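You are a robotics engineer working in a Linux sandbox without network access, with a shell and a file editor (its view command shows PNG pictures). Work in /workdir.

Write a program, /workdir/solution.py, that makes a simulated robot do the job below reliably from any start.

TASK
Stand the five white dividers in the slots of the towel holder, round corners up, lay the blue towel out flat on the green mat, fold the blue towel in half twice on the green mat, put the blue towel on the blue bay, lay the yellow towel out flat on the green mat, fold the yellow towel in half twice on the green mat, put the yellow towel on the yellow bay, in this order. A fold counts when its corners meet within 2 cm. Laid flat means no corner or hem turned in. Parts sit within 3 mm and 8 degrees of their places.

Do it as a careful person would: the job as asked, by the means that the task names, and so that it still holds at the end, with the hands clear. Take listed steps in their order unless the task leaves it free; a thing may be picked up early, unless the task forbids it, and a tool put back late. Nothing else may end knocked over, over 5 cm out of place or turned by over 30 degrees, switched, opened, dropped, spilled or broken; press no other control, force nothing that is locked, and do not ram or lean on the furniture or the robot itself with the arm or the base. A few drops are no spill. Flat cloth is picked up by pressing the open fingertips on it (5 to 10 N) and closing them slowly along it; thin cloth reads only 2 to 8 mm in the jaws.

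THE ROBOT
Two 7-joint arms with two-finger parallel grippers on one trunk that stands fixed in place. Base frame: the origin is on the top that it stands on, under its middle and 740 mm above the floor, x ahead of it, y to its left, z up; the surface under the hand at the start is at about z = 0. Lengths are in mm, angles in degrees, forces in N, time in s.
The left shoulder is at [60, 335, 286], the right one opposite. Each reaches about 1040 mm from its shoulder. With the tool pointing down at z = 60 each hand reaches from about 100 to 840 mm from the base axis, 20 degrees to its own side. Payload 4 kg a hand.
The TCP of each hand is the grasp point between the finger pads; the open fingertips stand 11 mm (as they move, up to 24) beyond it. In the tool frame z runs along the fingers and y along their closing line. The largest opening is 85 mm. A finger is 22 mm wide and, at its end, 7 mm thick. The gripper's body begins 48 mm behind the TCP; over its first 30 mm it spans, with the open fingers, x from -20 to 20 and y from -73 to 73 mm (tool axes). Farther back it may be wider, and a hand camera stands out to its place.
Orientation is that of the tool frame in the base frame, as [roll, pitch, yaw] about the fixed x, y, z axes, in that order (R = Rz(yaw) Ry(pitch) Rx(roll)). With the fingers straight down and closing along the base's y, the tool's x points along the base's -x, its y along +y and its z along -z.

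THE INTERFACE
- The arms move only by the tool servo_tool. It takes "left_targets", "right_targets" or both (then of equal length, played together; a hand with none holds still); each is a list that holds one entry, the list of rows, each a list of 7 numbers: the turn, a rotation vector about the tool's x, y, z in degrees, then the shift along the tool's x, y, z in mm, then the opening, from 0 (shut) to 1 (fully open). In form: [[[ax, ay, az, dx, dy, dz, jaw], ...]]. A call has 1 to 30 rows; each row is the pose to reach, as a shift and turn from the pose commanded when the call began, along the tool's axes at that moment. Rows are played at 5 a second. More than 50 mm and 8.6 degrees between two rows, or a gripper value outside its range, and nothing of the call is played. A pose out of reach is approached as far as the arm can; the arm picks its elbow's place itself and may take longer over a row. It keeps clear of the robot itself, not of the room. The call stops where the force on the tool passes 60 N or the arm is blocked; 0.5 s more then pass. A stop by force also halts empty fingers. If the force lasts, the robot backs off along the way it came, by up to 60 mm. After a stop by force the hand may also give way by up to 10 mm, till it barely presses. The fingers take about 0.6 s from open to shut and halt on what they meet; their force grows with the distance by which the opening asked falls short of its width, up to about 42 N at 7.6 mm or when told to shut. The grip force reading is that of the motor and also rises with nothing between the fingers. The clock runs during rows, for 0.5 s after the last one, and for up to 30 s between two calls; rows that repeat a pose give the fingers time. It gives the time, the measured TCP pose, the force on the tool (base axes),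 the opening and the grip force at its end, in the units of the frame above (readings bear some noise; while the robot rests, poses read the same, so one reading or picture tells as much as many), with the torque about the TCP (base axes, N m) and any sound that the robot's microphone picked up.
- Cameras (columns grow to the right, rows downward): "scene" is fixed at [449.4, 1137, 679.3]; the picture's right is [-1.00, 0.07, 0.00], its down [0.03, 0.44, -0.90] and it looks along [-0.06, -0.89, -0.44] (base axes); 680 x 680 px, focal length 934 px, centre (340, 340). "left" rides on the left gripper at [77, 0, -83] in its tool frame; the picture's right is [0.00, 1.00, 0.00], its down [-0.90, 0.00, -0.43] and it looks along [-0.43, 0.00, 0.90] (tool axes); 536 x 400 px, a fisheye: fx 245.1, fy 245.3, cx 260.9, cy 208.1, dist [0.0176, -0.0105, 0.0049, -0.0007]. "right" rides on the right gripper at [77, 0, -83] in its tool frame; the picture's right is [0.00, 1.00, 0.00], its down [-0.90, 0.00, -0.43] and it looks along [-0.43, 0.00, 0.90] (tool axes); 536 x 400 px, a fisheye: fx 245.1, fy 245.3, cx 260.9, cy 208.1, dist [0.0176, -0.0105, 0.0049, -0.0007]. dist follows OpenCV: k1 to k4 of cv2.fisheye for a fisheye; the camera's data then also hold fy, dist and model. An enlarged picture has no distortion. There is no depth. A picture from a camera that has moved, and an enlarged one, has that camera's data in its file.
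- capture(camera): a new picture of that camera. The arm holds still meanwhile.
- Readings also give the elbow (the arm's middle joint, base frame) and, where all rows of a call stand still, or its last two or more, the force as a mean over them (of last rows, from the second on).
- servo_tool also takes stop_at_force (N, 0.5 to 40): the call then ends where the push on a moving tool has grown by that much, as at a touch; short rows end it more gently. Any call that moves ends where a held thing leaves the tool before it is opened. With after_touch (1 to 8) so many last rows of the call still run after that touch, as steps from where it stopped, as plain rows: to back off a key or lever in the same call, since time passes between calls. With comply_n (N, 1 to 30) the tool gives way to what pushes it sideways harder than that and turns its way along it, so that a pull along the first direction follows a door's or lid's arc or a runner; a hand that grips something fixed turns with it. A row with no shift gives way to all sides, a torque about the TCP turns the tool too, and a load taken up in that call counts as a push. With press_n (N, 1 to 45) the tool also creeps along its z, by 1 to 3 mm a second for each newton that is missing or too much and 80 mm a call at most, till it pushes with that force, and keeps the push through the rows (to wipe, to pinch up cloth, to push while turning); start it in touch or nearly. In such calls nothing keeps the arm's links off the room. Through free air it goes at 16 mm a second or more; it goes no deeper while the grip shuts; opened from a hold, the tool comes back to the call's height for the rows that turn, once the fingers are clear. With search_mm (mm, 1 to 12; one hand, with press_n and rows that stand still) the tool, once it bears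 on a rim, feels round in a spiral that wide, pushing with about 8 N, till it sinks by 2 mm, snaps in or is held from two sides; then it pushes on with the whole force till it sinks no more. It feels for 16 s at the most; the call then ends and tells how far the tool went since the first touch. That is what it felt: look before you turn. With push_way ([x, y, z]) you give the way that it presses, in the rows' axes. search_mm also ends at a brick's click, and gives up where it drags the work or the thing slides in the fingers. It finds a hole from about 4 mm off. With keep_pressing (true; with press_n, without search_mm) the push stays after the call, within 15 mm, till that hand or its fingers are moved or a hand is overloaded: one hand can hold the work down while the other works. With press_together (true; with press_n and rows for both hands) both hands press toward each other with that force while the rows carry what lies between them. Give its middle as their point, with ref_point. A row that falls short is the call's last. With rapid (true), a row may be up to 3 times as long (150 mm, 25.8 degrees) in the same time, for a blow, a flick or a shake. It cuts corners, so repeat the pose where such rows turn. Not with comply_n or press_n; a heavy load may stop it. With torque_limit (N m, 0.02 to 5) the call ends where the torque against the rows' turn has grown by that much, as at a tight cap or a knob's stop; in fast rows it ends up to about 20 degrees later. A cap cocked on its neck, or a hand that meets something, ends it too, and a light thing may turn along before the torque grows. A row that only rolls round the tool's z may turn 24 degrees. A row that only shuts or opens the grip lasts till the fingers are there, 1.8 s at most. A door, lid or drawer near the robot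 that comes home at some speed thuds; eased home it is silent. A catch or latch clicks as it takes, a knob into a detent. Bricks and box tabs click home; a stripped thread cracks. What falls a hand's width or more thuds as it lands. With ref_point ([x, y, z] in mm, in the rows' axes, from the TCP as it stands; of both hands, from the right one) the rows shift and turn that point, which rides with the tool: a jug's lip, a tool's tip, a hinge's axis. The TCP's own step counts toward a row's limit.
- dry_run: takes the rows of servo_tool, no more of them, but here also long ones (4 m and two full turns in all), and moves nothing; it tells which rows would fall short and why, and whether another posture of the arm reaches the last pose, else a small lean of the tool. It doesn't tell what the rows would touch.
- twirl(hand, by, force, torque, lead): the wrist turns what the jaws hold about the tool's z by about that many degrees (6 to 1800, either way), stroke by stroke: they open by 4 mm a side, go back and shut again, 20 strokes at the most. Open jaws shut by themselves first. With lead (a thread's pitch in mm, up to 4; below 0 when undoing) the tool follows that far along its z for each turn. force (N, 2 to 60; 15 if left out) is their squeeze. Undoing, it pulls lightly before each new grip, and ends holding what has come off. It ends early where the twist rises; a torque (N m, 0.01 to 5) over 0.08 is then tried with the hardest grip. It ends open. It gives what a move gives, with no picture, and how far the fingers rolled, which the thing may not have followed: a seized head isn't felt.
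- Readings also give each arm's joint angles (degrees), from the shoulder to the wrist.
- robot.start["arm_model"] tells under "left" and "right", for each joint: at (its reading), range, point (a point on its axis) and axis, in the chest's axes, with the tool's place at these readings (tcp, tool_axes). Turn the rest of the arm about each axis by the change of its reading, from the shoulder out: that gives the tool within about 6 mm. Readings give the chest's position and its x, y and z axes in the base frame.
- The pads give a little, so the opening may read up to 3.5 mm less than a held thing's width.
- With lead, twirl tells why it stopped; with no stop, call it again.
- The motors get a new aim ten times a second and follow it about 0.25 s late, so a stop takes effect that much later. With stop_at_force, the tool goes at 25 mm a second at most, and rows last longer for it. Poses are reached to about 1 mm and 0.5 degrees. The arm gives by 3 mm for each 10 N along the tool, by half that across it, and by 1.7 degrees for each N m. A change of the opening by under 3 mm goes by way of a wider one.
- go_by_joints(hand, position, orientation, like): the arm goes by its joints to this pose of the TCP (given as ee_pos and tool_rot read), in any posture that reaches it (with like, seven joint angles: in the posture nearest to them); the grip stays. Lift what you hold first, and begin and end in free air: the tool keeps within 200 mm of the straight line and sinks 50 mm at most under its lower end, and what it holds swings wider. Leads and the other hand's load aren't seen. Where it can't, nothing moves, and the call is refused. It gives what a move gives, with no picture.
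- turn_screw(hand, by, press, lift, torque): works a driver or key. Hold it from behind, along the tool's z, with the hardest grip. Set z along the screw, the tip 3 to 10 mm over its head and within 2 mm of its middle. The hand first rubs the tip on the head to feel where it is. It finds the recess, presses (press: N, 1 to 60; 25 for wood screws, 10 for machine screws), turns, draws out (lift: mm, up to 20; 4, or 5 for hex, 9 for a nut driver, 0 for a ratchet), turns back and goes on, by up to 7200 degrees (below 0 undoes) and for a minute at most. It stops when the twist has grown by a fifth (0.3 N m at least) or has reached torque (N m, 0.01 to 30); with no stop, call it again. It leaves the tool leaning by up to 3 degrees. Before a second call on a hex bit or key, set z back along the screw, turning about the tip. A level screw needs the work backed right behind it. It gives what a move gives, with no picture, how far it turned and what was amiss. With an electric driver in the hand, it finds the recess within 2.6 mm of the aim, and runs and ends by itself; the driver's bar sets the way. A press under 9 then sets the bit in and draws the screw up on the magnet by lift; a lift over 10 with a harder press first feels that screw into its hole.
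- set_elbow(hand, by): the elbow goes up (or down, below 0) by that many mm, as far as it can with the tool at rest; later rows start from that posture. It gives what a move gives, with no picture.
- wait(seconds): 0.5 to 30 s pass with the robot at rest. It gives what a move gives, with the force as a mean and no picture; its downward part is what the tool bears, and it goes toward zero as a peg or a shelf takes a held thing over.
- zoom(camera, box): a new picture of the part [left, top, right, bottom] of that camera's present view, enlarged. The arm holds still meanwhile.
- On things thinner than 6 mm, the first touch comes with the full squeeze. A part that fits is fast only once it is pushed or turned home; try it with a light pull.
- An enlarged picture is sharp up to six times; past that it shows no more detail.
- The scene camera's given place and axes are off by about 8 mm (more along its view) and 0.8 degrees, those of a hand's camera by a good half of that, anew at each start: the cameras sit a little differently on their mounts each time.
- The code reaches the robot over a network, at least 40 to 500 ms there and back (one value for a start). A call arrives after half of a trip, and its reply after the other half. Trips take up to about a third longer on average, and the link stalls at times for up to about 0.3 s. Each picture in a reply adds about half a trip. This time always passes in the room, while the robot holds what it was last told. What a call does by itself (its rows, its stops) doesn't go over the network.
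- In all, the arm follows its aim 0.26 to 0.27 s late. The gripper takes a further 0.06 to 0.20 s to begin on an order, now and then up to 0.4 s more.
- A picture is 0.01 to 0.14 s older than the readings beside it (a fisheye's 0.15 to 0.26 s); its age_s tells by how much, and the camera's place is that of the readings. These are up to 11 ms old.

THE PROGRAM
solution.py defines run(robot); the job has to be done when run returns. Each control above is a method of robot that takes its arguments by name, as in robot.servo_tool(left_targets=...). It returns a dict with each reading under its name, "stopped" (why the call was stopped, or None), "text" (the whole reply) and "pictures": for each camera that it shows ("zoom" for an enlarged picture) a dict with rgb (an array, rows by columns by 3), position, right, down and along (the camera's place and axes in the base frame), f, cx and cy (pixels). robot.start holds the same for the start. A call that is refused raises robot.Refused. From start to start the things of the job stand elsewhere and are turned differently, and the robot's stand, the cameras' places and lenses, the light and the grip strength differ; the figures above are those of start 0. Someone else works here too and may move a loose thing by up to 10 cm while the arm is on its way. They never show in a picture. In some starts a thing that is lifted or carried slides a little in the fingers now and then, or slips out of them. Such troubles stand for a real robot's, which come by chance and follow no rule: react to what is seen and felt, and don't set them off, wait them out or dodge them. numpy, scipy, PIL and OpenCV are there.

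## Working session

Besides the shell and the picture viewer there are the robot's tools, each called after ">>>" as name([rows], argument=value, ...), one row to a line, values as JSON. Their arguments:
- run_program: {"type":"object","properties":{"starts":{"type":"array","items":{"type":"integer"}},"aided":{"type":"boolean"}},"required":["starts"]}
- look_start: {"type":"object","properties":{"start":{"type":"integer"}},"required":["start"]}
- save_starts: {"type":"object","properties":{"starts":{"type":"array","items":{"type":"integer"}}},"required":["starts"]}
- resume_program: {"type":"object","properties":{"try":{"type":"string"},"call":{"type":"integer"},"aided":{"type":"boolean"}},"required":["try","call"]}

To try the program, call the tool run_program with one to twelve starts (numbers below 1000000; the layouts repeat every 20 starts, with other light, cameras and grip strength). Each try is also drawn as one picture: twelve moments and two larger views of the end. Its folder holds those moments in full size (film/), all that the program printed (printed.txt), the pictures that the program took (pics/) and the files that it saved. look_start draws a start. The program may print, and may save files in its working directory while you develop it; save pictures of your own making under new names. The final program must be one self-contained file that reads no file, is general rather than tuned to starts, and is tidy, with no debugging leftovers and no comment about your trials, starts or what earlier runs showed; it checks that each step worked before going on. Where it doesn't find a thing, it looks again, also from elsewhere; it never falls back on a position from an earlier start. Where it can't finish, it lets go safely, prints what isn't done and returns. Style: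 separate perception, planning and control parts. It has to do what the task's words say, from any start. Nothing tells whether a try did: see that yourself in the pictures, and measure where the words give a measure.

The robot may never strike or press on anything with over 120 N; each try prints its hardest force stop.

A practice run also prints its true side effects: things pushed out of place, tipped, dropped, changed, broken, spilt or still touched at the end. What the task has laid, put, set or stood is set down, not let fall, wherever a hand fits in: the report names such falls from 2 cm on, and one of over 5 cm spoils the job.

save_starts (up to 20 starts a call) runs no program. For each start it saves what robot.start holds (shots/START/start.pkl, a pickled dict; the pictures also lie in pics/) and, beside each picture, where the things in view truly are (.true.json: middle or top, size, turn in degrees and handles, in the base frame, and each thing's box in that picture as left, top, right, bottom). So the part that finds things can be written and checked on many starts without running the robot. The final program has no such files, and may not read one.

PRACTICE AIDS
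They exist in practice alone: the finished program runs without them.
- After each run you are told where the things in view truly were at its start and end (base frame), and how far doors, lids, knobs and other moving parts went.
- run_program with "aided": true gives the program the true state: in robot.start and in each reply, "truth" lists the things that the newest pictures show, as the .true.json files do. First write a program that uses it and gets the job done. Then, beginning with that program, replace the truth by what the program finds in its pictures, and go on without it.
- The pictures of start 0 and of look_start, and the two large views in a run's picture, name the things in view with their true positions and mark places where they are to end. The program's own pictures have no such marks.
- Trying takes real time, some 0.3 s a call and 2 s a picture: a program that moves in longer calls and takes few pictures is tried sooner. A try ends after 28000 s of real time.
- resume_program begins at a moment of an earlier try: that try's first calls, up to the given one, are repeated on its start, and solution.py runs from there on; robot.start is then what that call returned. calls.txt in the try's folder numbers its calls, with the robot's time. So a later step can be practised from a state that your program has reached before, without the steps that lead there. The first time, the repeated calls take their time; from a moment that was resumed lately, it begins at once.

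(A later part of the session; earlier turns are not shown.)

```bash
cd /workdir && wc src/*.py && cat src/a_head.py && cat src/e_job.py
```

```text
  141   588  4541 src/a_head.py
  364  1950 16870 src/b_perception.py
  200  1173  8699 src/c_planning.py
  124   610  6142 src/d_control.py
  410  2296 21446 src/e_job.py
 1239  6617 57698 total
"""Stand five dividers in the towel holder, then spread, fold and put away two towels.

Parts: geometry, perception (pictures to places), planning (places to hand paths), control (paths
to the robot) and the job that ties them together. Lengths are in mm, angles in degrees, forces in N.
"""
from contextlib import suppress
from dataclasses import dataclass
from itertools import permutations

import cv2
import numpy as np
from scipy import ndimage
from scipy.optimize import least_squares
from scipy.signal import find_peaks
from scipy.spatial.transform import Rotation
from scipy.stats import siegelslopes

# The robot.
HANDS = ("left", "right")
SIDE = {"left": 1, "right": -1}
SHOULDER = {hand: np.array([60.0, 335.0 * side, 286.0]) for hand, side in SIDE.items()}
TOOL_DOWN = np.diag([-1.0, 1.0, -1.0])
WRIST_TO_TCP = 310.0
WRIST_NEAREST = 250.0
WRIST_RANGE = 166.0
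OPEN = 85.0
FINGER_THICKNESS = 7.0
TRAVEL_Z = 190.0

# The sizes of the things.
DIVIDER_LENGTH, DIVIDER_HEIGHT, DIVIDER_RADIUS = 160.0, 75.0, 16.0
STAND_FLOOR, STAND_PITCH = 6.0, 42.0
HOLDER_FLOOR, HOLDER_RAIL = 12.0, 26.0
TOWEL_SIDE, LAYER = 278.0, 6.0

# The holder in its own frame: x runs from its open front to its back, y from yellow to blue.
BAYS = {"blue": (0.0, 98.0), "yellow": (0.0, -98.0)}
BAY_PAINT = np.array([164.0, 150.0])
BOARD_MIDDLE, BOARD_SIZE = np.array([10.0, 0.0]), np.array([208.0, 412.0])
SLOTS = ((7.0, -196.0, 0.0), (103.0, -98.0, 90.0), (7.0, 0.0, 0.0),
         (103.0, 98.0, 90.0), (7.0, 196.0, 0.0))


class Setback(Exception):
    """A step did not work out; the caller may try again."""


# ---------------------------------------------------------------------------------------------
# Geometry
# ---------------------------------------------------------------------------------------------

def length(vector):
    return np.linalg.norm(vector, axis=-1)


def unit(vector):
    return vector / (length(vector)[..., None] + 1e-9)


def way(angle):
    return np.array([np.cos(np.radians(angle)), np.sin(np.radians(angle))])


def heading(vector):
    return np.degrees(np.arctan2(vector[1], vector[0]))


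def nearest_angle(angle, to, period=360.0):
    return to + (angle - to + period / 2) % period - period / 2


def box_distance(points, size):
    """Signed distance of points from the rim of a box about the origin, negative inside."""
    return (np.abs(points) - np.asarray(size) / 2).max(axis=-1)


@dataclass
class Frame:
    """A place on the table and the heading of its x axis."""
    origin: np.ndarray
    angle: float = 0.0

    @property
    def axes(self):
        return np.array([way(self.angle), way(self.angle + 90)])

    def world(self, points):
        return self.origin + np.asarray(points, float) @ self.axes

    def local(self, points):
        return (np.asarray(points, float) - self.origin) @ self.axes.T

    def child(self, x, y, angle=0.0):
        return Frame(self.world([x, y]), self.angle + angle)


def off_board(places, holder):
    """How far places lie outside the holder's board."""
    return box_distance(holder.local(places) - BOARD_MIDDLE, BOARD_SIZE)


# A hand's pose is an array that can be interpolated: the TCP, the yaw about the vertical (not
# wrapped, as the wrist has end stops), the lean of the fingers as a level vector, the opening.
XY, XYZ, Z, YAW, LEAN, JAW = slice(0, 2), slice(0, 3), 2, 3, slice(4, 6), 6


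def pose(xy, z, yaw, jaw, lean=(0.0, 0.0)):
    return np.array([*xy, z, yaw, *lean, jaw], float)


def altered(q, shift=(0.0, 0.0), rise=0.0, jaw=None):
    return pose(q[XY] + shift, q[Z] + rise, q[YAW], q[JAW] if jaw is None else jaw, q[LEAN])


def swing(lean):
    return Rotation.from_rotvec([lean[1], -lean[0], 0.0], degrees=True).as_matrix()


def tool_axes(q):
    return swing(q[LEAN]) @ Rotation.from_euler("z", q[YAW], degrees=True).as_matrix() @ TOOL_DOWN


def pose_from_axes(tcp, axes, yaw_near, jaw):
    fingers = axes[:, 2]
    lean = np.degrees(np.arctan2(length(fingers[:2]), -fingers[2])) * way(heading(fingers))
    yaw = heading((swing(lean).T @ axes @ TOOL_DOWN)[:, 0])
    return pose(tcp[:2], tcp[2], nearest_angle(yaw, yaw_near), jaw, lean)


def pose_with(tool_point, xy, z, yaw, jaw, lean=(0.0, 0.0)):
    """The pose that brings a point given in the tool's frame to a place."""
    q = pose(xy, z, yaw, jaw, lean)
    q[XYZ] -= tool_axes(q) @ tool_point
    return q


def tip_reach(jaw):
    """How far the fingertips stand beyond the TCP; they swing on links of 57 mm."""
    return np.sqrt(57.0 ** 2 - (jaw / 2 - 6.0) ** 2) - 32.8


# ---------------------------------------------------------------------------------------------
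# The job
# ---------------------------------------------------------------------------------------------

def lookouts(hand):
    """Places to look down from, on this hand's side of the table first."""
    return [np.array([x, y * SIDE[hand]]) for x, y in ((440.0, 300.0), (380.0, 0.0),
                                                      (600.0, 380.0), (330.0, 420.0), (600.0, 0.0))]


class Table:
    """Where the mat and the holder are; finding the mat also calibrates the hand cameras."""

    def __init__(self, arms):
        self.arms = arms
        arms.travel({h: overhead_pose(arms.mount[h], lookouts(h)[0], 480.0, 90.0 * SIDE[h], 0.0)
                     for h in HANDS})
        found = find_mat([arms.look(hand, 40.0) for hand in HANDS])
        if not found:
            raise Setback("the green mat is not in view")
        self.mat, self.mat_size = found
        for hand, other in (HANDS, HANDS[::-1]):
            views = []
            for q in calibration_poses(hand, arms.mount[hand], self.mat):
                arms.move([{hand: q, other: rest_pose(other)}])
                views.append(arms.look(hand, 38.0))
            arms.mount[hand], self.mat, self.mat_size = calibrate(views, arms.mount[hand], *find_mat(views))
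            arms.rest(hand)
        self.find_holder()

    def find_holder(self):
        self.holder = self.search("right", find_holder, "towel holder")

    def holder_stayed(self, view):
        """Refresh the holder's place from a view; False if it is not about where it was."""
        before = self.holder
        self.holder = fit_holder(view, before) or before
        return self.holder is not before and length(self.holder.origin - before.origin) < 8

    def search(self, hand, finder, name):
        for place in lookouts(hand):
            found = finder(self.arms.look_from(hand, place, 450.0, 180.0 * SIDE[hand]))
            if found:
                return found
        raise Setback(f"the {name} is not in view")


class Dividers:
    """Moves the dividers from their stand into the holder's slots with the right hand."""
    hand = "right"

    def __init__(self, arms, table):
        self.arms, self.table = arms, table
        self.places = []

    def fill(self, slot):
        """Stand a divider in a slot; one that has slipped may have landed there by itself."""
        for _ in range(8):
            try:
                divider = self._in_slot(slot) if _ else None
                if divider and self._seated(divider, slot):
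                    return
                offset = self._take(divider, HOLDER_FLOOR) if divider else self._take(self._next_in_stand(), STAND_FLOOR)
                self._insert(slot, offset)
            except Setback as setback:
                print(f"divider: {setback}")
                self.arms.go(self.hand, altered(self.arms.pose(self.hand), jaw=DIVIDER_JAW))
        raise Setback("a divider could not be stood in its slot")

    def _look_along(self, place, floor):
        self.arms.travel({self.hand: divider_pose(place.child(3.0, 0.0), floor + 72, DIVIDER_JAW)}, height=140.0)
        return self.arms.look(self.hand, 32.0)

    def _sight(self, guess, floor):
        """Look at a place from above and return the frame of the divider that stands there."""
        for _ in range(3):
            found = find_top_edge(self._look_along(guess, floor), guess, floor + DIVIDER_HEIGHT)
            if not found:
                return None
            along, across = np.abs(guess.local(found.origin))
            if along < 6 and across < 2.5 and abs(found.angle - guess.angle) < 2:
                break
            guess = found
        return found

    def _next_in_stand(self):
        for _ in range(3):
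            while self.places:
                found = self._sight(self.places[0], STAND_FLOOR)
                if found:
                    self.places = [found.child(0.0, STAND_PITCH * i) for i in range(len(self.places))]
                    return found
                self.places.pop(0)
            stand = self.table.search(self.hand, find_stand, "divider stand")
            self.places = [stand.child(0.0, STAND_PITCH * i) for i in range(-2, 3)]
        raise Setback("no divider is left in the stand")

    def _in_slot(self, slot):
        """The frame of the divider that stands in or on a slot, or None."""
        for _ in range(3):
            view = self._look_along(self.table.holder.child(*slot), HOLDER_FLOOR)
            if self.table.holder_stayed(view):
                return find_top_edge(view, self.table.holder.child(*slot), HOLDER_FLOOR + DIVIDER_HEIGHT)
            self.table.find_holder()
        raise Setback("the holder does not stay in its place")

    def _seated(self, divider, slot):
        """Whether a divider is in line with its slot and, by a light press on it, fully down."""
        arms, place = self.arms, self.table.holder.child(*slot)
        top = pose(divider.origin, HOLDER_FLOOR + DIVIDER_HEIGHT + tip_reach(0.0), place.angle - 180, 0.0)
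        arms.go(self.hand, altered(top, rise=18), step=15.0)
        touched = arms.go(self.hand, altered(top, rise=-5), step=3.0, stop_at_force=3.0)
        proud = arms.pose(self.hand)[Z] - top[Z]
        arms.go(self.hand, altered(top, rise=30))
        print("seated", place.local(divider.origin), divider.angle - place.angle, touched, proud)
        return touched and proud < 2.5 and np.abs(place.local(divider.origin)).max() < 3.5

    def _take(self, divider, floor):
        """Grip and lift a standing divider; returns how far off its middle it is held."""
        arms, hand = self.arms, self.hand
        grip = divider_pose(divider, floor, DIVIDER_JAW)
        arms.go(hand, altered(grip, rise=45), step=20.0)
        if arms.go(hand, grip, step=5.0, stop_at_force=5.0):
            raise Setback("the fingers met something on their way down")
        arms.settle(hand, grip)
        arms.go(hand, *[altered(grip, jaw=0.0)] * 3)
        if not 2.0 < arms.opening(hand) < 9.0:
            raise Setback("no divider between the fingers")
        held = arms.pose(hand)
        arms.go(hand, altered(held, rise=TRAVEL_Z - held[Z]), step=20.0)
        return divider.local(held[XY])[0]

    def _insert(self, slot, offset):
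        arms, hand, table = self.arms, self.hand, self.table
        for _ in range(4):
            arms.travel({hand: divider_pose(table.holder.child(*slot), TRAVEL_Z - DIVIDER_HELD, 0.0)}, step=35.0)
            if not table.holder_stayed(arms.look(hand, 36.0)):
                table.find_holder()
                continue
            aim = table.holder.child(*slot).child(offset, 0.0)
            above = divider_pose(aim, HOLDER_RAIL + 16, 0.0)
            arms.go(hand, above, step=20.0)
            arms.settle(hand, above)
            arms.go(hand, divider_pose(aim, HOLDER_FLOOR - 5, 0.0), step=3.0, stop_at_force=5.0)
            print("seat", arms.pose(hand)[Z] - DIVIDER_HELD - HOLDER_FLOOR)
            if arms.pose(hand)[Z] - DIVIDER_HELD < HOLDER_FLOOR + 4 or self._feel_in(aim):
                arms.go(hand, *[altered(arms.pose(hand), jaw=DIVIDER_JAW)] * 2)
                return
        raise Setback("the divider does not go into its slot")

    def _feel_in(self, aim):
        """Dip one corner into the slot, slide it to the slot's end, then lower the other corner."""
        arms, hand, tilt = self.arms, self.hand, 6.0
        bottom = arms.pose(hand)[Z] - DIVIDER_HELD
        arms.go(hand, divider_pose(aim, bottom + 18, 0.0), divider_pose(aim, bottom + 18, 0.0, tilt, -5.0), step=8.0)
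        arms.go(hand, divider_pose(aim, HOLDER_FLOOR - 8, 0.0, tilt, -5.0), step=3.0, stop_at_force=4.0)
        floor = arms.pose(hand)[Z] - divider_pose(aim, 0.0, 0.0, tilt)[Z]
        arms.go(hand, divider_pose(aim, floor + 2.5, 0.0, tilt, -5.0))
        touched = arms.go(hand, divider_pose(aim, floor + 2.5, 0.0, tilt, 7.0), step=0.6, stop_at_force=1.5)
        shift = (arms.pose(hand)[XY] - divider_pose(aim, 0.0, 0.0, tilt)[XY]) @ way(aim.angle) - 0.3
        print("feel", floor, touched, shift)
        if touched:
            arms.go(hand, divider_pose(aim, floor + 2.5, 0.0, tilt, shift), divider_pose(aim, floor + 2.5, 0.0, 0.0, shift),
                    divider_pose(aim, floor - 8, 0.0, 0.0, shift), step=2.0, stop_at_force=7.0)
            print("seat2", arms.pose(hand)[Z] - DIVIDER_HELD - floor)
        return touched


class Towel:
    """Spreads one towel on the mat, folds it twice and lays it in its bay."""

    def __init__(self, arms, table, colour):
        self.arms, self.table, self.colour = arms, table, colour
        self.place = None
        self.folds = 0
        self.tugs = 0

    @property
    def work(self):
        return self.table.mat.child(10.0, 0.0)

    def finish(self):
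        """Look, then take the step that the towel's state calls for, until it lies in its bay."""
        steps = (self._fold_once, self._fold_again, self._put_away)
        for _ in range(ROUNDS):
            try:
                cloth = self._survey()
                on_mat = box_distance(self.table.mat.local(cloth.points), self.table.mat_size).max() < 0
                if cloth.is_neat(self.folds, self.work.angle) and (on_mat or self.folds == 2):
                    steps[self.folds](cloth)
                    self.folds, self.tugs = self.folds + 1, 0
                    if self.folds == len(steps):
                        return
                else:
                    self._spread(cloth)
            except Setback as setback:
                print(f"{self.colour} towel: {setback}")
                self._let_go()
        raise Setback(f"the {self.colour} towel could not be finished")

    def _outline(self, view):
        return find_cloth(view, self.colour, (1 + self.folds) * LAYER, self.table.holder)

    def _survey(self):
        """The towel's whole outline, seen from straight above."""
        arms, hand = self.arms, "left"
        height, spread = ((430.0, 30.0), (370.0, 28.0), (310.0, 25.0))[self.folds]
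        arms.rest("right")
        cloth = None
        for yaw, extra in ((180.0, 0.0), (180.0, 50.0), (120.0, 100.0), (230.0, 100.0)):
            if self.place is None:
                self.place = self.table.search(hand, self._outline, f"{self.colour} towel").middle
            view = arms.look_from(hand, self.place, height + extra, self.work.angle + yaw, spread + extra / 12)
            cloth = self._outline(view)
            self.place = cloth.middle if cloth else None
            if cloth and not cloth.hidden.any() and length(cloth.middle - view.eye[:2]) < 80:
                break
        if not cloth:
            raise Setback(f"the {self.colour} towel is not in view")
        return cloth

    def _pinch(self, holds, pinch):
        paths = together({hand: pinch_path(hold, pinch) for hand, hold in holds.items()})
        self.arms.travel({hand: altered(q, rise=40) for hand, q in paths[0].items()}, height=130.0)
        self.arms.move(paths[:2], step=12.0)
        self.arms.move(paths, press_n=8.0)
        print("pinch", [self.arms.opening(h) for h in holds])
        if not all(map(self.arms.holds, holds)):
            raise Setback("the pinch caught no cloth")

    def _let_go(self):
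        """Open the hands, after trailing down on the mat whatever one of them holds aloft."""
        arms = self.arms
        with suppress(Setback):
            aloft = [h for h in HANDS if arms.holds(h) and arms.pose(h)[Z] > 70]
            if len(aloft) == 1:
                arms.rest(*(h for h in HANDS if h not in aloft))
            if aloft:
                now = {h: arms.pose(h) for h in aloft}
                shift = self.work.origin - np.mean([q[XY] for q in now.values()], axis=0)
                onward = shift + 110 * way(self.work.angle)
                arms.travel({h: altered(q, shift) for h, q in now.items()}, height=240.0, step=25.0)
                arms.move([{h: altered(q, onward, 50 - q[Z]) for h, q in now.items()}], step=20.0)
        with suppress(Setback):
            arms.move([{h: altered(arms.pose(h), rise=8, jaw=45.0) for h in HANDS if arms.jaw[h] < 20}] * 2)

    def _spread(self, cloth):
        """One step toward a flat towel."""
        doubled = self.folds and cloth.area < 0.65 * TOWEL_SIDE ** 2
        self.folds, self.tugs = 0, self.tugs + 1
        holder, tangled = self.table.holder, doubled or self.tugs > 4
        corners = [c for c in cloth.corners() if c.doubt < 2.7 and has_room(c, holder)]
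        edge = free_edge(cloth, self.work.angle, holder)
        if tangled or not (edge or corners):
            self._shake_out(cloth)
            self.tugs = 0
        elif edge:
            self._lay_flat(edge)
        else:
            self._free_an_edge(cloth, corners[0])

    def _shake_out(self, cloth):
        """Lift the towel by a pleat of its top layer, so that folds drop out and corners trail."""
        arms = self.arms
        on_top = [pose(cloth.middle, 3 * LAYER + tip_reach(jaw), 110.0, jaw) for jaw in np.r_[np.full(4, 50.0), np.linspace(50.0, 0.0, 12), 0.0]]
        arms.travel({"left": altered(on_top[0], rise=55)}, height=130.0)
        arms.go("left", on_top[0], step=12.0)
        arms.go("left", *on_top, press_n=6.0)
        if not arms.holds("left"):
            raise Setback("the pinch caught no cloth")
        self._hang_and_trail(cloth)
        self._let_go()

    def _hang_and_trail(self, cloth):
        """Let the towel hang from the left hand, then trail it down on the mat as a kite."""
        arms, track = self.arms, self.work.child(0.0, -20.0, 22.0)
        here, clear = arms.pose("left"), TOWEL_SIDE * np.sqrt(2) + 60
        yaw = track.angle + 90
        start = pose(track.world([-160, 0]), clear, yaw, 0.0)
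        arms.go("left", altered(here, rise=40), pose((here[XY] + cloth.middle) / 2, 230.0, here[YAW], 0.0),
                pose((here[XY] + track.origin) / 2, clear + 10, here[YAW], 0.0), *[start] * 5, step=30.0)
        self.place = track.world([50, 0])
        arms.go("left", pose(track.world([-130, 0]), clear - 65, yaw, 0.0),
                pose(track.world([245, 0]), 35.0, yaw, 0.0), step=25.0)

    def _free_an_edge(self, cloth, corner):
        """Hung from a corner and a point beside the opposite one, the towel lets one edge trail."""
        arms = self.arms
        yaw = hold_on("left", corner, 90.0, 360.0).yaw
        close_up = self._outline(arms.look_from("left", corner.origin, 235.0, yaw))
        same = [c for c in (close_up.corners() if close_up else []) if length(c.origin - corner.origin) < 25]
        if not same:
            raise Setback("the corner is not where it was")
        self._pinch({"left": hold_on("left", same[0], yaw, 360.0)}, CORNER_PINCH)
        self._hang_and_trail(cloth)
        kite = self._outline(arms.look_from("right", self.work.world([-30, -70]), 320.0, self.work.angle - 160))
        if not kite:
            raise Setback("the trailed towel is not in view")
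        rim = rim_beside_tail(kite, arms.pose("left")[XY])
        self._pinch({"right": hold_on("right", rim, -180.0)}, CORNER_PINCH)
        track = self.work.child(17.0, 20.0, 28.0)
        yaws = self._yaws_across(track)
        width = self._hang_taut(track, yaws)
        arms.move([abreast(track, x, z, width, yaws) for x, z in (*TRAIL, (112, 34))], step=20.0)
        self.place = track.world([60, -30])
        self._let_go()

    def _yaws_across(self, track):
        """The hands' yaws once the line between them has been turned across a track."""
        left, right = map(self.arms.pose, HANDS)
        turn = nearest_angle(track.angle + 90 - heading(left - right), 0.0)
        return {"left": left[YAW] + turn, "right": right[YAW] + turn}

    def _hang_taut(self, track, yaws):
        """Lift what both hands hold and draw it taut; returns the distance between the hands."""
        arms = self.arms
        now = {h: arms.pose(h) for h in HANDS}
        edge = now["left"][XY] - now["right"][XY]
        lying = Frame(now["right"][XY] + edge / 2, heading(edge) - 90)
        slack = max(length(edge) - 20, 202.0)
        arms.move([{h: altered(q, rise=25) for h, q in now.items()},
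                   abreast(lying, 0, 200, slack, {h: q[YAW] for h, q in now.items()}),
                   *[abreast(track, -60, 340, slack, yaws)] * 3], step=25.0)
        arms.move([abreast(track, -60, 340, slack + 70, yaws)], step=2.0, stop_at_force=2.0)
        print("width", length(arms.pose("left")[XY] - arms.pose("right")[XY]))
        return length(arms.pose("left")[XY] - arms.pose("right")[XY]) - 3

    def _lay_flat(self, edge):
        """Take up one edge by its corners and trail the hanging towel down on the mat."""
        arms, work = self.arms, self.work
        ahead = heading(edge["left"].origin - edge["right"].origin) - 90
        self._pinch({h: hold_on(h, edge[h], ahead + 200 * SIDE[h]) for h in HANDS}, CORNER_PINCH)
        square = {h: nearest_angle(work.angle + 90, yaw, 180.0) for h, yaw in self._yaws_across(work).items()}
        yaws = {h: square[h] + 15 * SIDE[h] for h in HANDS}
        width = self._hang_taut(work, yaws)
        depth = (TOWEL_SIDE - width) / np.sqrt(2)
        ends = {h: laying_path(Hold(work.world(np.array([1, SIDE[h]]) * TOWEL_SIDE / 2), work.angle + 180 + 45 * SIDE[h], square[h] + 45 * SIDE[h]), depth, 0) for h in HANDS}
        arms.move([abreast(work, x, z, width, yaws) for x, z in TRAIL], step=20.0)
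        arms.move(together(ends), step=8.0)
        self.place = work.origin

    def _fold(self, holds, goals, pinch, laid):
        """Pinch edges, carry them over to their goals and lay them down."""
        arms = self.arms
        self._pinch(holds, pinch)
        ends = {h: laying_path(goal, laid, pinch.layers) for h, goal in goals.items()}
        arms.move(together({h: arc(arms.pose(h), end[0]) for h, end in ends.items()}))
        arms.move(together(ends), step=7.0)

    def _fold_once(self, cloth):
        """Both hands carry the near corners over to the far ones."""
        quad = cloth.quad(self.work.angle)
        holds, goals = {}, {}
        for hand, near, far in (("left", 3, 2), ("right", 0, 1)):
            shift = FOLD_SHIFT * unit(quad[1] - quad[2])
            if BY_EDGE:
                start = Frame(quad[near], heading(quad[3] - quad[0]) - 90).child(0.0, -SIDE[hand] * INSET)
                end = Frame(quad[far] + shift, heading(quad[2] - quad[1]) + 90).child(0.0, SIDE[hand] * INSET)
            else:
                start, end = quad_corner(quad, near), quad_corner(quad + shift + BEYOND[hand] * unit(quad[far] - quad[near]), far)
            holds[hand] = hold_on(hand, start, (270.0 if BY_EDGE else 45.0) * SIDE[hand])
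            goals[hand] = hold_on(hand, end, holds[hand].yaw + (0 if BY_EDGE else 90) * SIDE[hand])
        self._fold(holds, goals, *((EDGE_PINCH, EDGE_LAID) if BY_EDGE else (CORNER_PINCH, CORNER_LAID)))
        self.place = (quad[1] + quad[2] + 2 * cloth.middle) / 4

    def _fold_again(self, cloth):
        """The left hand carries the strip's left end over to its right end."""
        quad = cloth.quad(self.work.angle)
        start, end = (quad[far] + END_BIAS * TOWEL_SIDE / 2 * unit(quad[near] - quad[far]) for near, far in ((3, 2), (0, 1)))
        hold = hold_on("left", Frame(start, heading(end - start)), 180.0)
        self._fold({"left": hold}, {"left": Hold(end, hold.inward + 180, hold.yaw)}, END_PINCH, END_LAID)
        self.place = (quad[0] + quad[1] + 2 * cloth.middle) / 4

    def _put_away(self, cloth):
        """Carry the folded towel by all layers of its open edge and trail it into its bay."""
        arms, hand = self.arms, "right"
        arms.rest("left")
        box, size = bounding_box(cloth.points, self.work.angle)
        hold = hold_on(hand, box.child(STACK_BIAS, -size[1] / 2, 90.0), -180.0)
        self._pinch({hand: hold}, STACK_PINCH)
        depth = STACK_PINCH.depth
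        hang = size[1] - depth + 25
        arms.go(hand, hold.finger_at(1, depth + 10, 55, 0.0, STACK_PINCH.last_lean), hold.finger_at(1, hang, hang, 0.0),
                hold.finger_at(1, hang, hang + 105, 0.0), step=15.0)
        bay = self.table.holder.child(*BAYS[self.colour])
        goal = Hold(bay.world([0.0, -STACK_BIAS]), bay.angle, hold.yaw + nearest_angle(bay.angle - hold.inward, 0.0))
        arms.go(hand, *[goal.finger_at(1, BAY_TOUCH, hang + 105, 0.0)] * 3, step=25.0)
        arms.go(hand, goal.finger_at(1, BAY_TOUCH, HOLDER_FLOOR + hang, 0.0), step=18.0)
        arms.go(hand, goal.finger_at(1, BAY_TOUCH, HOLDER_FLOOR + hang - 15, 0.0),
                goal.finger_at(1, BAY_TOUCH - 35, HOLDER_FLOOR + hang - 40, 0.0),
                goal.finger_at(1, BAY_END, HOLDER_FLOOR + BAY_Z, 0.0), step=9.0)
        arms.go(hand, *[goal.finger_at(1, BAY_END + 8, HOLDER_FLOOR + BAY_Z + 4, 60.0)] * 2,
                goal.finger_at(1, BAY_END - 20, HOLDER_FLOOR + BAY_Z + 14, 60.0), step=6.0)
        view = arms.look_from(hand, bay.origin, 330.0, bay.angle - 180, 24.0)


def run(robot):
    arms = Arms(robot)
    table = Table(arms)
    dividers = Dividers(arms, table)
    try:
        for slot in SLOTS:
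            dividers.fill(slot)
    except Setback as e:
        print("GAVE UP", e)
    for colour in COLOURS:
        Towel(arms, table, colour).finish()
    arms.rest(*HANDS)
COLOURS = ("blue", "yellow")
ROUNDS = 14
```

```bash
cd /workdir && cat src/c_planning.py src/d_control.py
```

```text
# ---------------------------------------------------------------------------------------------
# Planning
# ---------------------------------------------------------------------------------------------

DIVIDER_HELD = 72.0      # from the TCP down to the lower edge of a freshly gripped divider
DIVIDER_JAW = 26.0       # fits between the dividers in their stand


@dataclass
class Pinch:
    """How to take up an edge: how deep, and how the fingers lean as they begin and end closing."""
    layers: int
    depth: float
    first_lean: float
    last_lean: float


CORNER_PINCH = Pinch(1, 42.0, 5.0, 5.0)
EDGE_PINCH = Pinch(1, 38.0, 5.0, 5.0)
INSET = 42
END_PINCH = Pinch(2, 38.0, 10.0, 10.0)
STACK_PINCH = Pinch(4, 68.0, 12.0, 10.0)
BY_EDGE = False
CORNER_LAID = 42.0
BEYOND = {'left': 8.0, 'right': 2.0}
LAY_LEAN, LAY_RISE = 25.0, 12.0
FOLD_SHIFT = 7.0
EDGE_LAID, END_LAID = 38.0, 37.0
END_BIAS = 0.42
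STACK_BIAS = 22.0
ARC = 0.38
BAY_TOUCH, BAY_END, BAY_Z = 62.0, -12.0, 26.0
RIM_OFF = 90
TRAIL = (*[(-180, 310)] * 5, (-120, 245), (78, 72))


def yaw_for(hand, xy, yaw, wanted, period=180.0):
    """Among the yaws that repeat with this period, the nearest to `wanted` that the wrist allows."""
    middle = heading(xy - SHOULDER[hand][:2]) + 180.0 * SIDE[hand]
    options = nearest_angle(yaw, middle, period) + period * np.array([-1, 0, 1])
    best = min(options, key=lambda y: (max(abs(y - middle), WRIST_RANGE), abs(y - wanted)))
    return np.clip(best, middle - WRIST_RANGE, middle + WRIST_RANGE)


def within_reach(hand, q):
    """Lean the hand about its fingertips where the wrist would come too near its shoulder."""
    tip = np.array([0.0, 0.0, tip_reach(q[JAW])])
    place = q[XYZ] + tool_axes(q) @ tip
    toward = unit(SHOULDER[hand][:2] - q[XY])
    for _ in range(6):
        wrist = q[XYZ] - WRIST_TO_TCP * tool_axes(q)[:, 2]
        lack = WRIST_NEAREST - length(wrist - SHOULDER[hand])
        if lack < 0.5:
            break
        lean = q[LEAN] + toward * np.degrees(lack / WRIST_TO_TCP)
        q = pose_with(tip, place[:2], place[2], q[YAW], q[JAW], lean)
    return q


def rows_through(start, waypoints, step):
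    """Rows that lead the hands together through waypoints, each a dict of hand to pose."""
    rows, here = [], dict(start)
    for waypoint in waypoints:
        there = {**here, **waypoint}
        count = 1
        for hand in there:
            change = there[hand] - here[hand]
            turn = np.hypot(change[YAW], length(change[LEAN]))
            turn += 0.4 * min(abs(change[YAW]), length(change[LEAN]))
            count = max(count, length(change[XYZ]) / step, turn / 7.6, abs(change[JAW]) / 12.0)
        for share in np.linspace(0.0, 1.0, int(np.ceil(count)) + 1)[1:]:
            rows.append({h: here[h] + (there[h] - here[h]) * share for h in there})
        here = there
    return rows


def together(paths):
    """Waypoints from equally long lists of poses, one list for each hand."""
    return [dict(zip(paths, poses)) for poses in zip(*paths.values())]


def rest_pose(hand):
    return pose(SHOULDER[hand][:2] + [400.0, 50.0 * SIDE[hand]], 270.0, 135.0 * SIDE[hand], OPEN)


def overhead_pose(mount, xy, height, yaw, pitch=13.0, jaw=OPEN):
    """The camera straight above a place, pitched so that the open fingers stay out of the way."""
    return pose_with(mount.place, xy, height, yaw, jaw, pitch * way(yaw + 180))


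def calibration_poses(hand, mount, mat):
    """Views of the mat that differ in place, height and yaw."""
    side = SIDE[hand]
    views = ((0, 190, 430, 90, 4), (60, -60, 290, 120, 25), (-40, 20, 440, 180, 10),
             (130, 30, 330, 200, 30), (0, 120, 400, 270, 25), (10, -90, 380, 250, 20))
    return [overhead_pose(mount, mat.origin + [x, y * side], z, yaw * side, pitch)
            for x, y, z, yaw, pitch in views]


def divider_pose(frame, bottom, jaw, tilt=0.0, shift=0.0):
    """The hand on a divider whose +x bottom corner is at this height, that end tilted down."""
    corner = np.array([DIVIDER_LENGTH / 2, 0.0, DIVIDER_HELD])
    return pose_with(corner, frame.world([DIVIDER_LENGTH / 2 + shift, 0.0]), bottom,
                     frame.angle - 180.0, jaw, -tilt * way(frame.angle))


@dataclass
class Hold:
    """A hand at a point of a towel's edge, its jaws closing along the way into the cloth."""
    edge: np.ndarray
    inward: float
    yaw: float

    def finger_at(self, finger, depth, z, jaw, lean=0.0):
        """The inner (+1) or outer (-1) fingertip this far inside the edge, leaning inward."""
        side = finger * np.sign(way(self.yaw + 90) @ way(self.inward))
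        tip = np.array([0.0, side * jaw / 2, tip_reach(jaw)])
        return pose_with(tip, self.edge + depth * way(self.inward), z, self.yaw, jaw,
                         lean * way(self.inward))


def pinch_path(hold, pinch):
    """The inner fingertip rests on the cloth while the outer one closes in from beyond the edge."""
    wide, held = pinch.depth + 10.0, (pinch.layers - 1) * LAYER
    path = []
    for jaw in np.r_[np.ones(3), np.linspace(1.0, 0.0, 13), np.zeros(2)] * wide:
        gap = max(jaw, held)
        lean = np.interp(gap, (held, wide), (pinch.last_lean, pinch.first_lean))
        z = max(pinch.layers * LAYER, (gap + FINGER_THICKNESS) * np.sin(np.radians(lean)) + 2)
        path.append(altered(hold.finger_at(1, pinch.depth, z, gap, lean), jaw=jaw))
    return path


def laying_path(hold, depth, layers_below):
    """Lay a held edge down leaning, open, and draw the lower finger out from under it."""
    z = layers_below * LAYER + FINGER_THICKNESS * np.sin(np.radians(LAY_LEAN)) + LAY_RISE
    return [hold.finger_at(-1, inside, z + rise, jaw, LAY_LEAN) for inside, rise, jaw in
            ((depth, 3, 0.0), (depth - 3, 0, 30.0), (depth - 6, 0, 30.0), (-10, 3, 30.0))]


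def abreast(track, x, z, width, yaws):
    """Both hands, shut, side by side across a track."""
    return {hand: pose(track.world([x, SIDE[hand] * width / 2]), z, yaws[hand], 0.0) for hand in HANDS}


def arc(start, end):
    """The way of an edge that is folded over: low enough not to drag the half that stays."""
    span = length(end[XY] - start[XY])
    shares = (1 - np.cos(np.linspace(0.0, np.pi, 25)[1:])) / 2
    heights = np.abs(np.sin(np.pi * shares)) ** 0.8
    return [altered(start + (end - start) * share, rise=ARC * span * height)
            for share, height in zip(shares, heights)]


def has_room(rim, holder):
    """Whether a hand can pinch at a place of a towel's rim without touching the holder."""
    hand = [(x, y) for x in (-55.0, 10.0, 80.0) for y in (-28.0, 28.0)]
    return off_board(rim.world(hand), holder).min() > 0


def cloth_side(corner, other_end):
    """+1 or -1 by the side the cloth lies on if an edge can run from a corner to a place, else 0."""
    spread = nearest_angle(corner.angle - heading(other_end - corner.origin), 0.0)
    return int(np.sign(spread)) if 10 < abs(spread) < 72 else 0


def free_edge(cloth, ahead, holder):
    """For each hand a corner of one whole edge of the towel, at best the near one; or None."""
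    edges = []
    for left, right in permutations([c for c in cloth.corners() if has_room(c, holder)], 2):
        edge = Frame(left.origin, heading(right.origin - left.origin))
        span, side = length(right.origin - left.origin), cloth_side(left, right.origin)
        askew = abs(nearest_angle(edge.angle + 90 - ahead, 0.0))
        if askew < 75 and -42 < span - TOWEL_SIDE < 15 and side * cloth_side(right, left.origin) < 0:
            bow = max(abs(edge.local(cloth.rim(left.origin, side * run).origin)[1])
                      for run in range(20, int(span), 20))
            doubt = left.doubt + right.doubt + abs(span - TOWEL_SIDE) / 10 + bow / 4
            if doubt < 11:
                edges.append((doubt + askew / 30 - 1.5 * side, {"left": left, "right": right}))
    return min(edges, key=lambda edge: edge[0])[1] if edges else None


def quad_corner(quad, index):
    """The frame of a quadrangle's corner, facing inward."""
    sides = unit(quad[[index - 1, (index + 1) % 4]] - quad[index])
    return Frame(quad[index], heading(sides.sum(axis=0)))


def rim_beside_tail(kite, held):
    """A place on the rim well off the diagonal that runs from the held corner to the far one."""
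    tail = length(kite.points - held).argmax()
    rim = kite.points.take(tail + np.arange(220), axis=0, mode="wrap")
    aside = -Frame(rim[0], heading(held - rim[0])).local(rim)[:, 1]
    return kite.rim(rim[np.argmax(aside >= min(72.0, aside.max() - 22))])


def hold_on(hand, rim, wanted_yaw, period=180.0):
    return Hold(rim.origin, rim.angle, yaw_for(hand, rim.origin, rim.angle - 90, wanted_yaw, period))


# ---------------------------------------------------------------------------------------------
# Control
# ---------------------------------------------------------------------------------------------

class Arms:
    """The two arms with their grippers and cameras."""

    def __init__(self, robot):
        self.robot = robot
        self.reading = robot.start
        self.jaw = {hand: min(OPEN, self.opening(hand)) for hand in HANDS}
        self.lens = {hand: robot.start["pictures"][hand] for hand in HANDS}
        self.mount = {}
        for hand, lens in self.lens.items():
            q = self.pose(hand)
            camera = np.column_stack([lens["right"], lens["down"], lens["along"]])
            self.mount[hand] = Mount(tool_axes(q).T @ (lens["position"] - q[XYZ]),
                                     tool_axes(q).T @ camera)

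    def pose(self, hand):
        tcp = np.array(self.reading[f"{hand}_ee_pos"], float)
        axes = Rotation.from_euler("xyz", self.reading[f"{hand}_tool_rot"], degrees=True)
        wrist = self.reading[f"{hand}_joint angles"][6]
        yaw_near = heading(tcp - SHOULDER[hand]) + SIDE[hand] * (180.0 - wrist)
        return pose_from_axes(tcp, axes.as_matrix(), yaw_near, self.jaw[hand])

    def opening(self, hand):
        return self.reading[f"{hand}_opening"]

    def holds(self, hand):
        return self.jaw[hand] == 0 and self.opening(hand) > 0.9

    def move(self, waypoints, step=45.0, **options):
        """Go through the waypoints; True if a stop asked for with stop_at_force ended the move."""
        origin = {hand: self.pose(hand) for hand in HANDS if any(hand in w for w in waypoints)}
        rows = rows_through(origin, waypoints, step)
        rows = rows_through(origin, [{h: within_reach(h, q) for h, q in row.items()}
                                     for row in rows], 49.0)
        for first in range(0, len(rows), 30):
            batch = rows[first:first + 30]
            targets = {f"{hand}_targets": [[self._row(origin[hand], row[hand]) for row in batch]]
                       for hand in origin}
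            self.reading = self.robot.servo_tool(**targets, **options)
            origin = batch[-1]
            self.jaw.update({hand: q[JAW] for hand, q in origin.items()})
            stopped = self.reading["stopped"]
            if stopped and "stop_at_force" in options and "force" in stopped:
                return True
            if stopped:
                raise Setback(stopped)
        slack = 30.0 if "press_n" in options else 15.0
        for hand, goal in origin.items():
            if length(self.pose(hand)[XYZ] - goal[XYZ]) > slack:
                raise Setback(f"the {hand} hand fell short of its goal")
        return False

    def go(self, hand, *poses, **options):
        return self.move([{hand: q} for q in poses], **options)

    def travel(self, goals, height=TRAVEL_Z, **options):
        """Go to the goals, over whatever stands on the table."""
        paths = {}
        for hand, goal in goals.items():
            here = self.pose(hand)
            twisted = abs(self.reading[f"{hand}_joint angles"][2]) > 30
            if twisted and here[Z] > TRAVEL_Z and not self.holds(hand):
                self._untwist(hand, here)
            paths[hand] = [altered(here, rise=max(0.0, height - here[Z])),
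                           altered(goal, rise=max(0.0, height - goal[Z])), goal]
        self.move(together(paths), **options)

    def settle(self, hand, goal):
        """Take out what a long move has left of its error."""
        for _ in range(2):
            if np.abs(self.pose(hand)[XYZ] - goal[XYZ]).max() > 0.7:
                self.go(hand, goal, goal)

    def rest(self, *hands):
        away = [h for h in hands if length(self.pose(h)[XYZ] - rest_pose(h)[XYZ]) > 20]
        try:
            self.travel({hand: rest_pose(hand) for hand in away})
        except Setback:
            for hand in away:
                self._untwist(hand, rest_pose(hand))

    def look(self, hand, spread=35.0):
        """A view of what lies straight below the hand's camera, about `spread` degrees each way."""
        self.reading = self.robot.wait(seconds=0.5)
        q, lens, mount = self.pose(hand), self.lens[hand], self.mount[hand]
        below = -(tool_axes(q) @ mount.axes)[2]
        off_axis = np.arctan2(length(below[:2]), below[2])
        middle = [lens["cx"], lens["cy"]] + lens["f"] * off_axis * unit(below[:2])
        size = np.array(lens["rgb"].shape[1::-1])
        half = min(lens["f"] * np.radians(spread), size.min() / 2)
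        middle = np.clip(middle, half, size - half)
        box = [int(round(edge)) for edge in (*(middle - half), *(middle + half))]
        return View(self.robot.zoom(camera=hand, box=box)["pictures"]["zoom"], q, mount)

    def look_from(self, hand, xy, height, yaw=None, spread=35.0):
        yaw = 135.0 * SIDE[hand] if yaw is None else yaw
        jaw, clear = (0.0, TRAVEL_Z) if self.holds(hand) else (OPEN, 130.0)
        self.travel({hand: overhead_pose(self.mount[hand], xy, height, yaw, jaw=jaw)}, height=clear)
        return self.look(hand, spread)

    def _untwist(self, hand, goal):
        """Go to a pose by the joints, ending with the elbow straight over the arm."""
        joints = self.reading[f"{hand}_joint angles"]
        azimuth = heading(goal[XYZ] - SHOULDER[hand])
        wrist = 180.0 - SIDE[hand] * (goal[YAW] - azimuth)
        like = [-SIDE[hand] * azimuth, 20.0, 0.0, np.clip(joints[3], 60.0, 120.0), 0.0, 70.0, wrist]
        orientation = Rotation.from_matrix(tool_axes(goal)).as_euler("xyz", degrees=True)
        with suppress(self.robot.Refused):
            self.reading = self.robot.go_by_joints(
                hand=hand, position=goal[XYZ].tolist(), orientation=orientation.tolist(),
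                like=[float(angle) for angle in like])

    @staticmethod
    def _row(origin, q):
        back = tool_axes(origin).T
        turn = Rotation.from_matrix(back @ tool_axes(q)).as_rotvec(degrees=True)
        shift = back @ (q[XYZ] - origin[XYZ])
        return [float(v) for v in (*turn, *shift, np.clip(q[JAW] / OPEN, 0.0, 1.0))]
```

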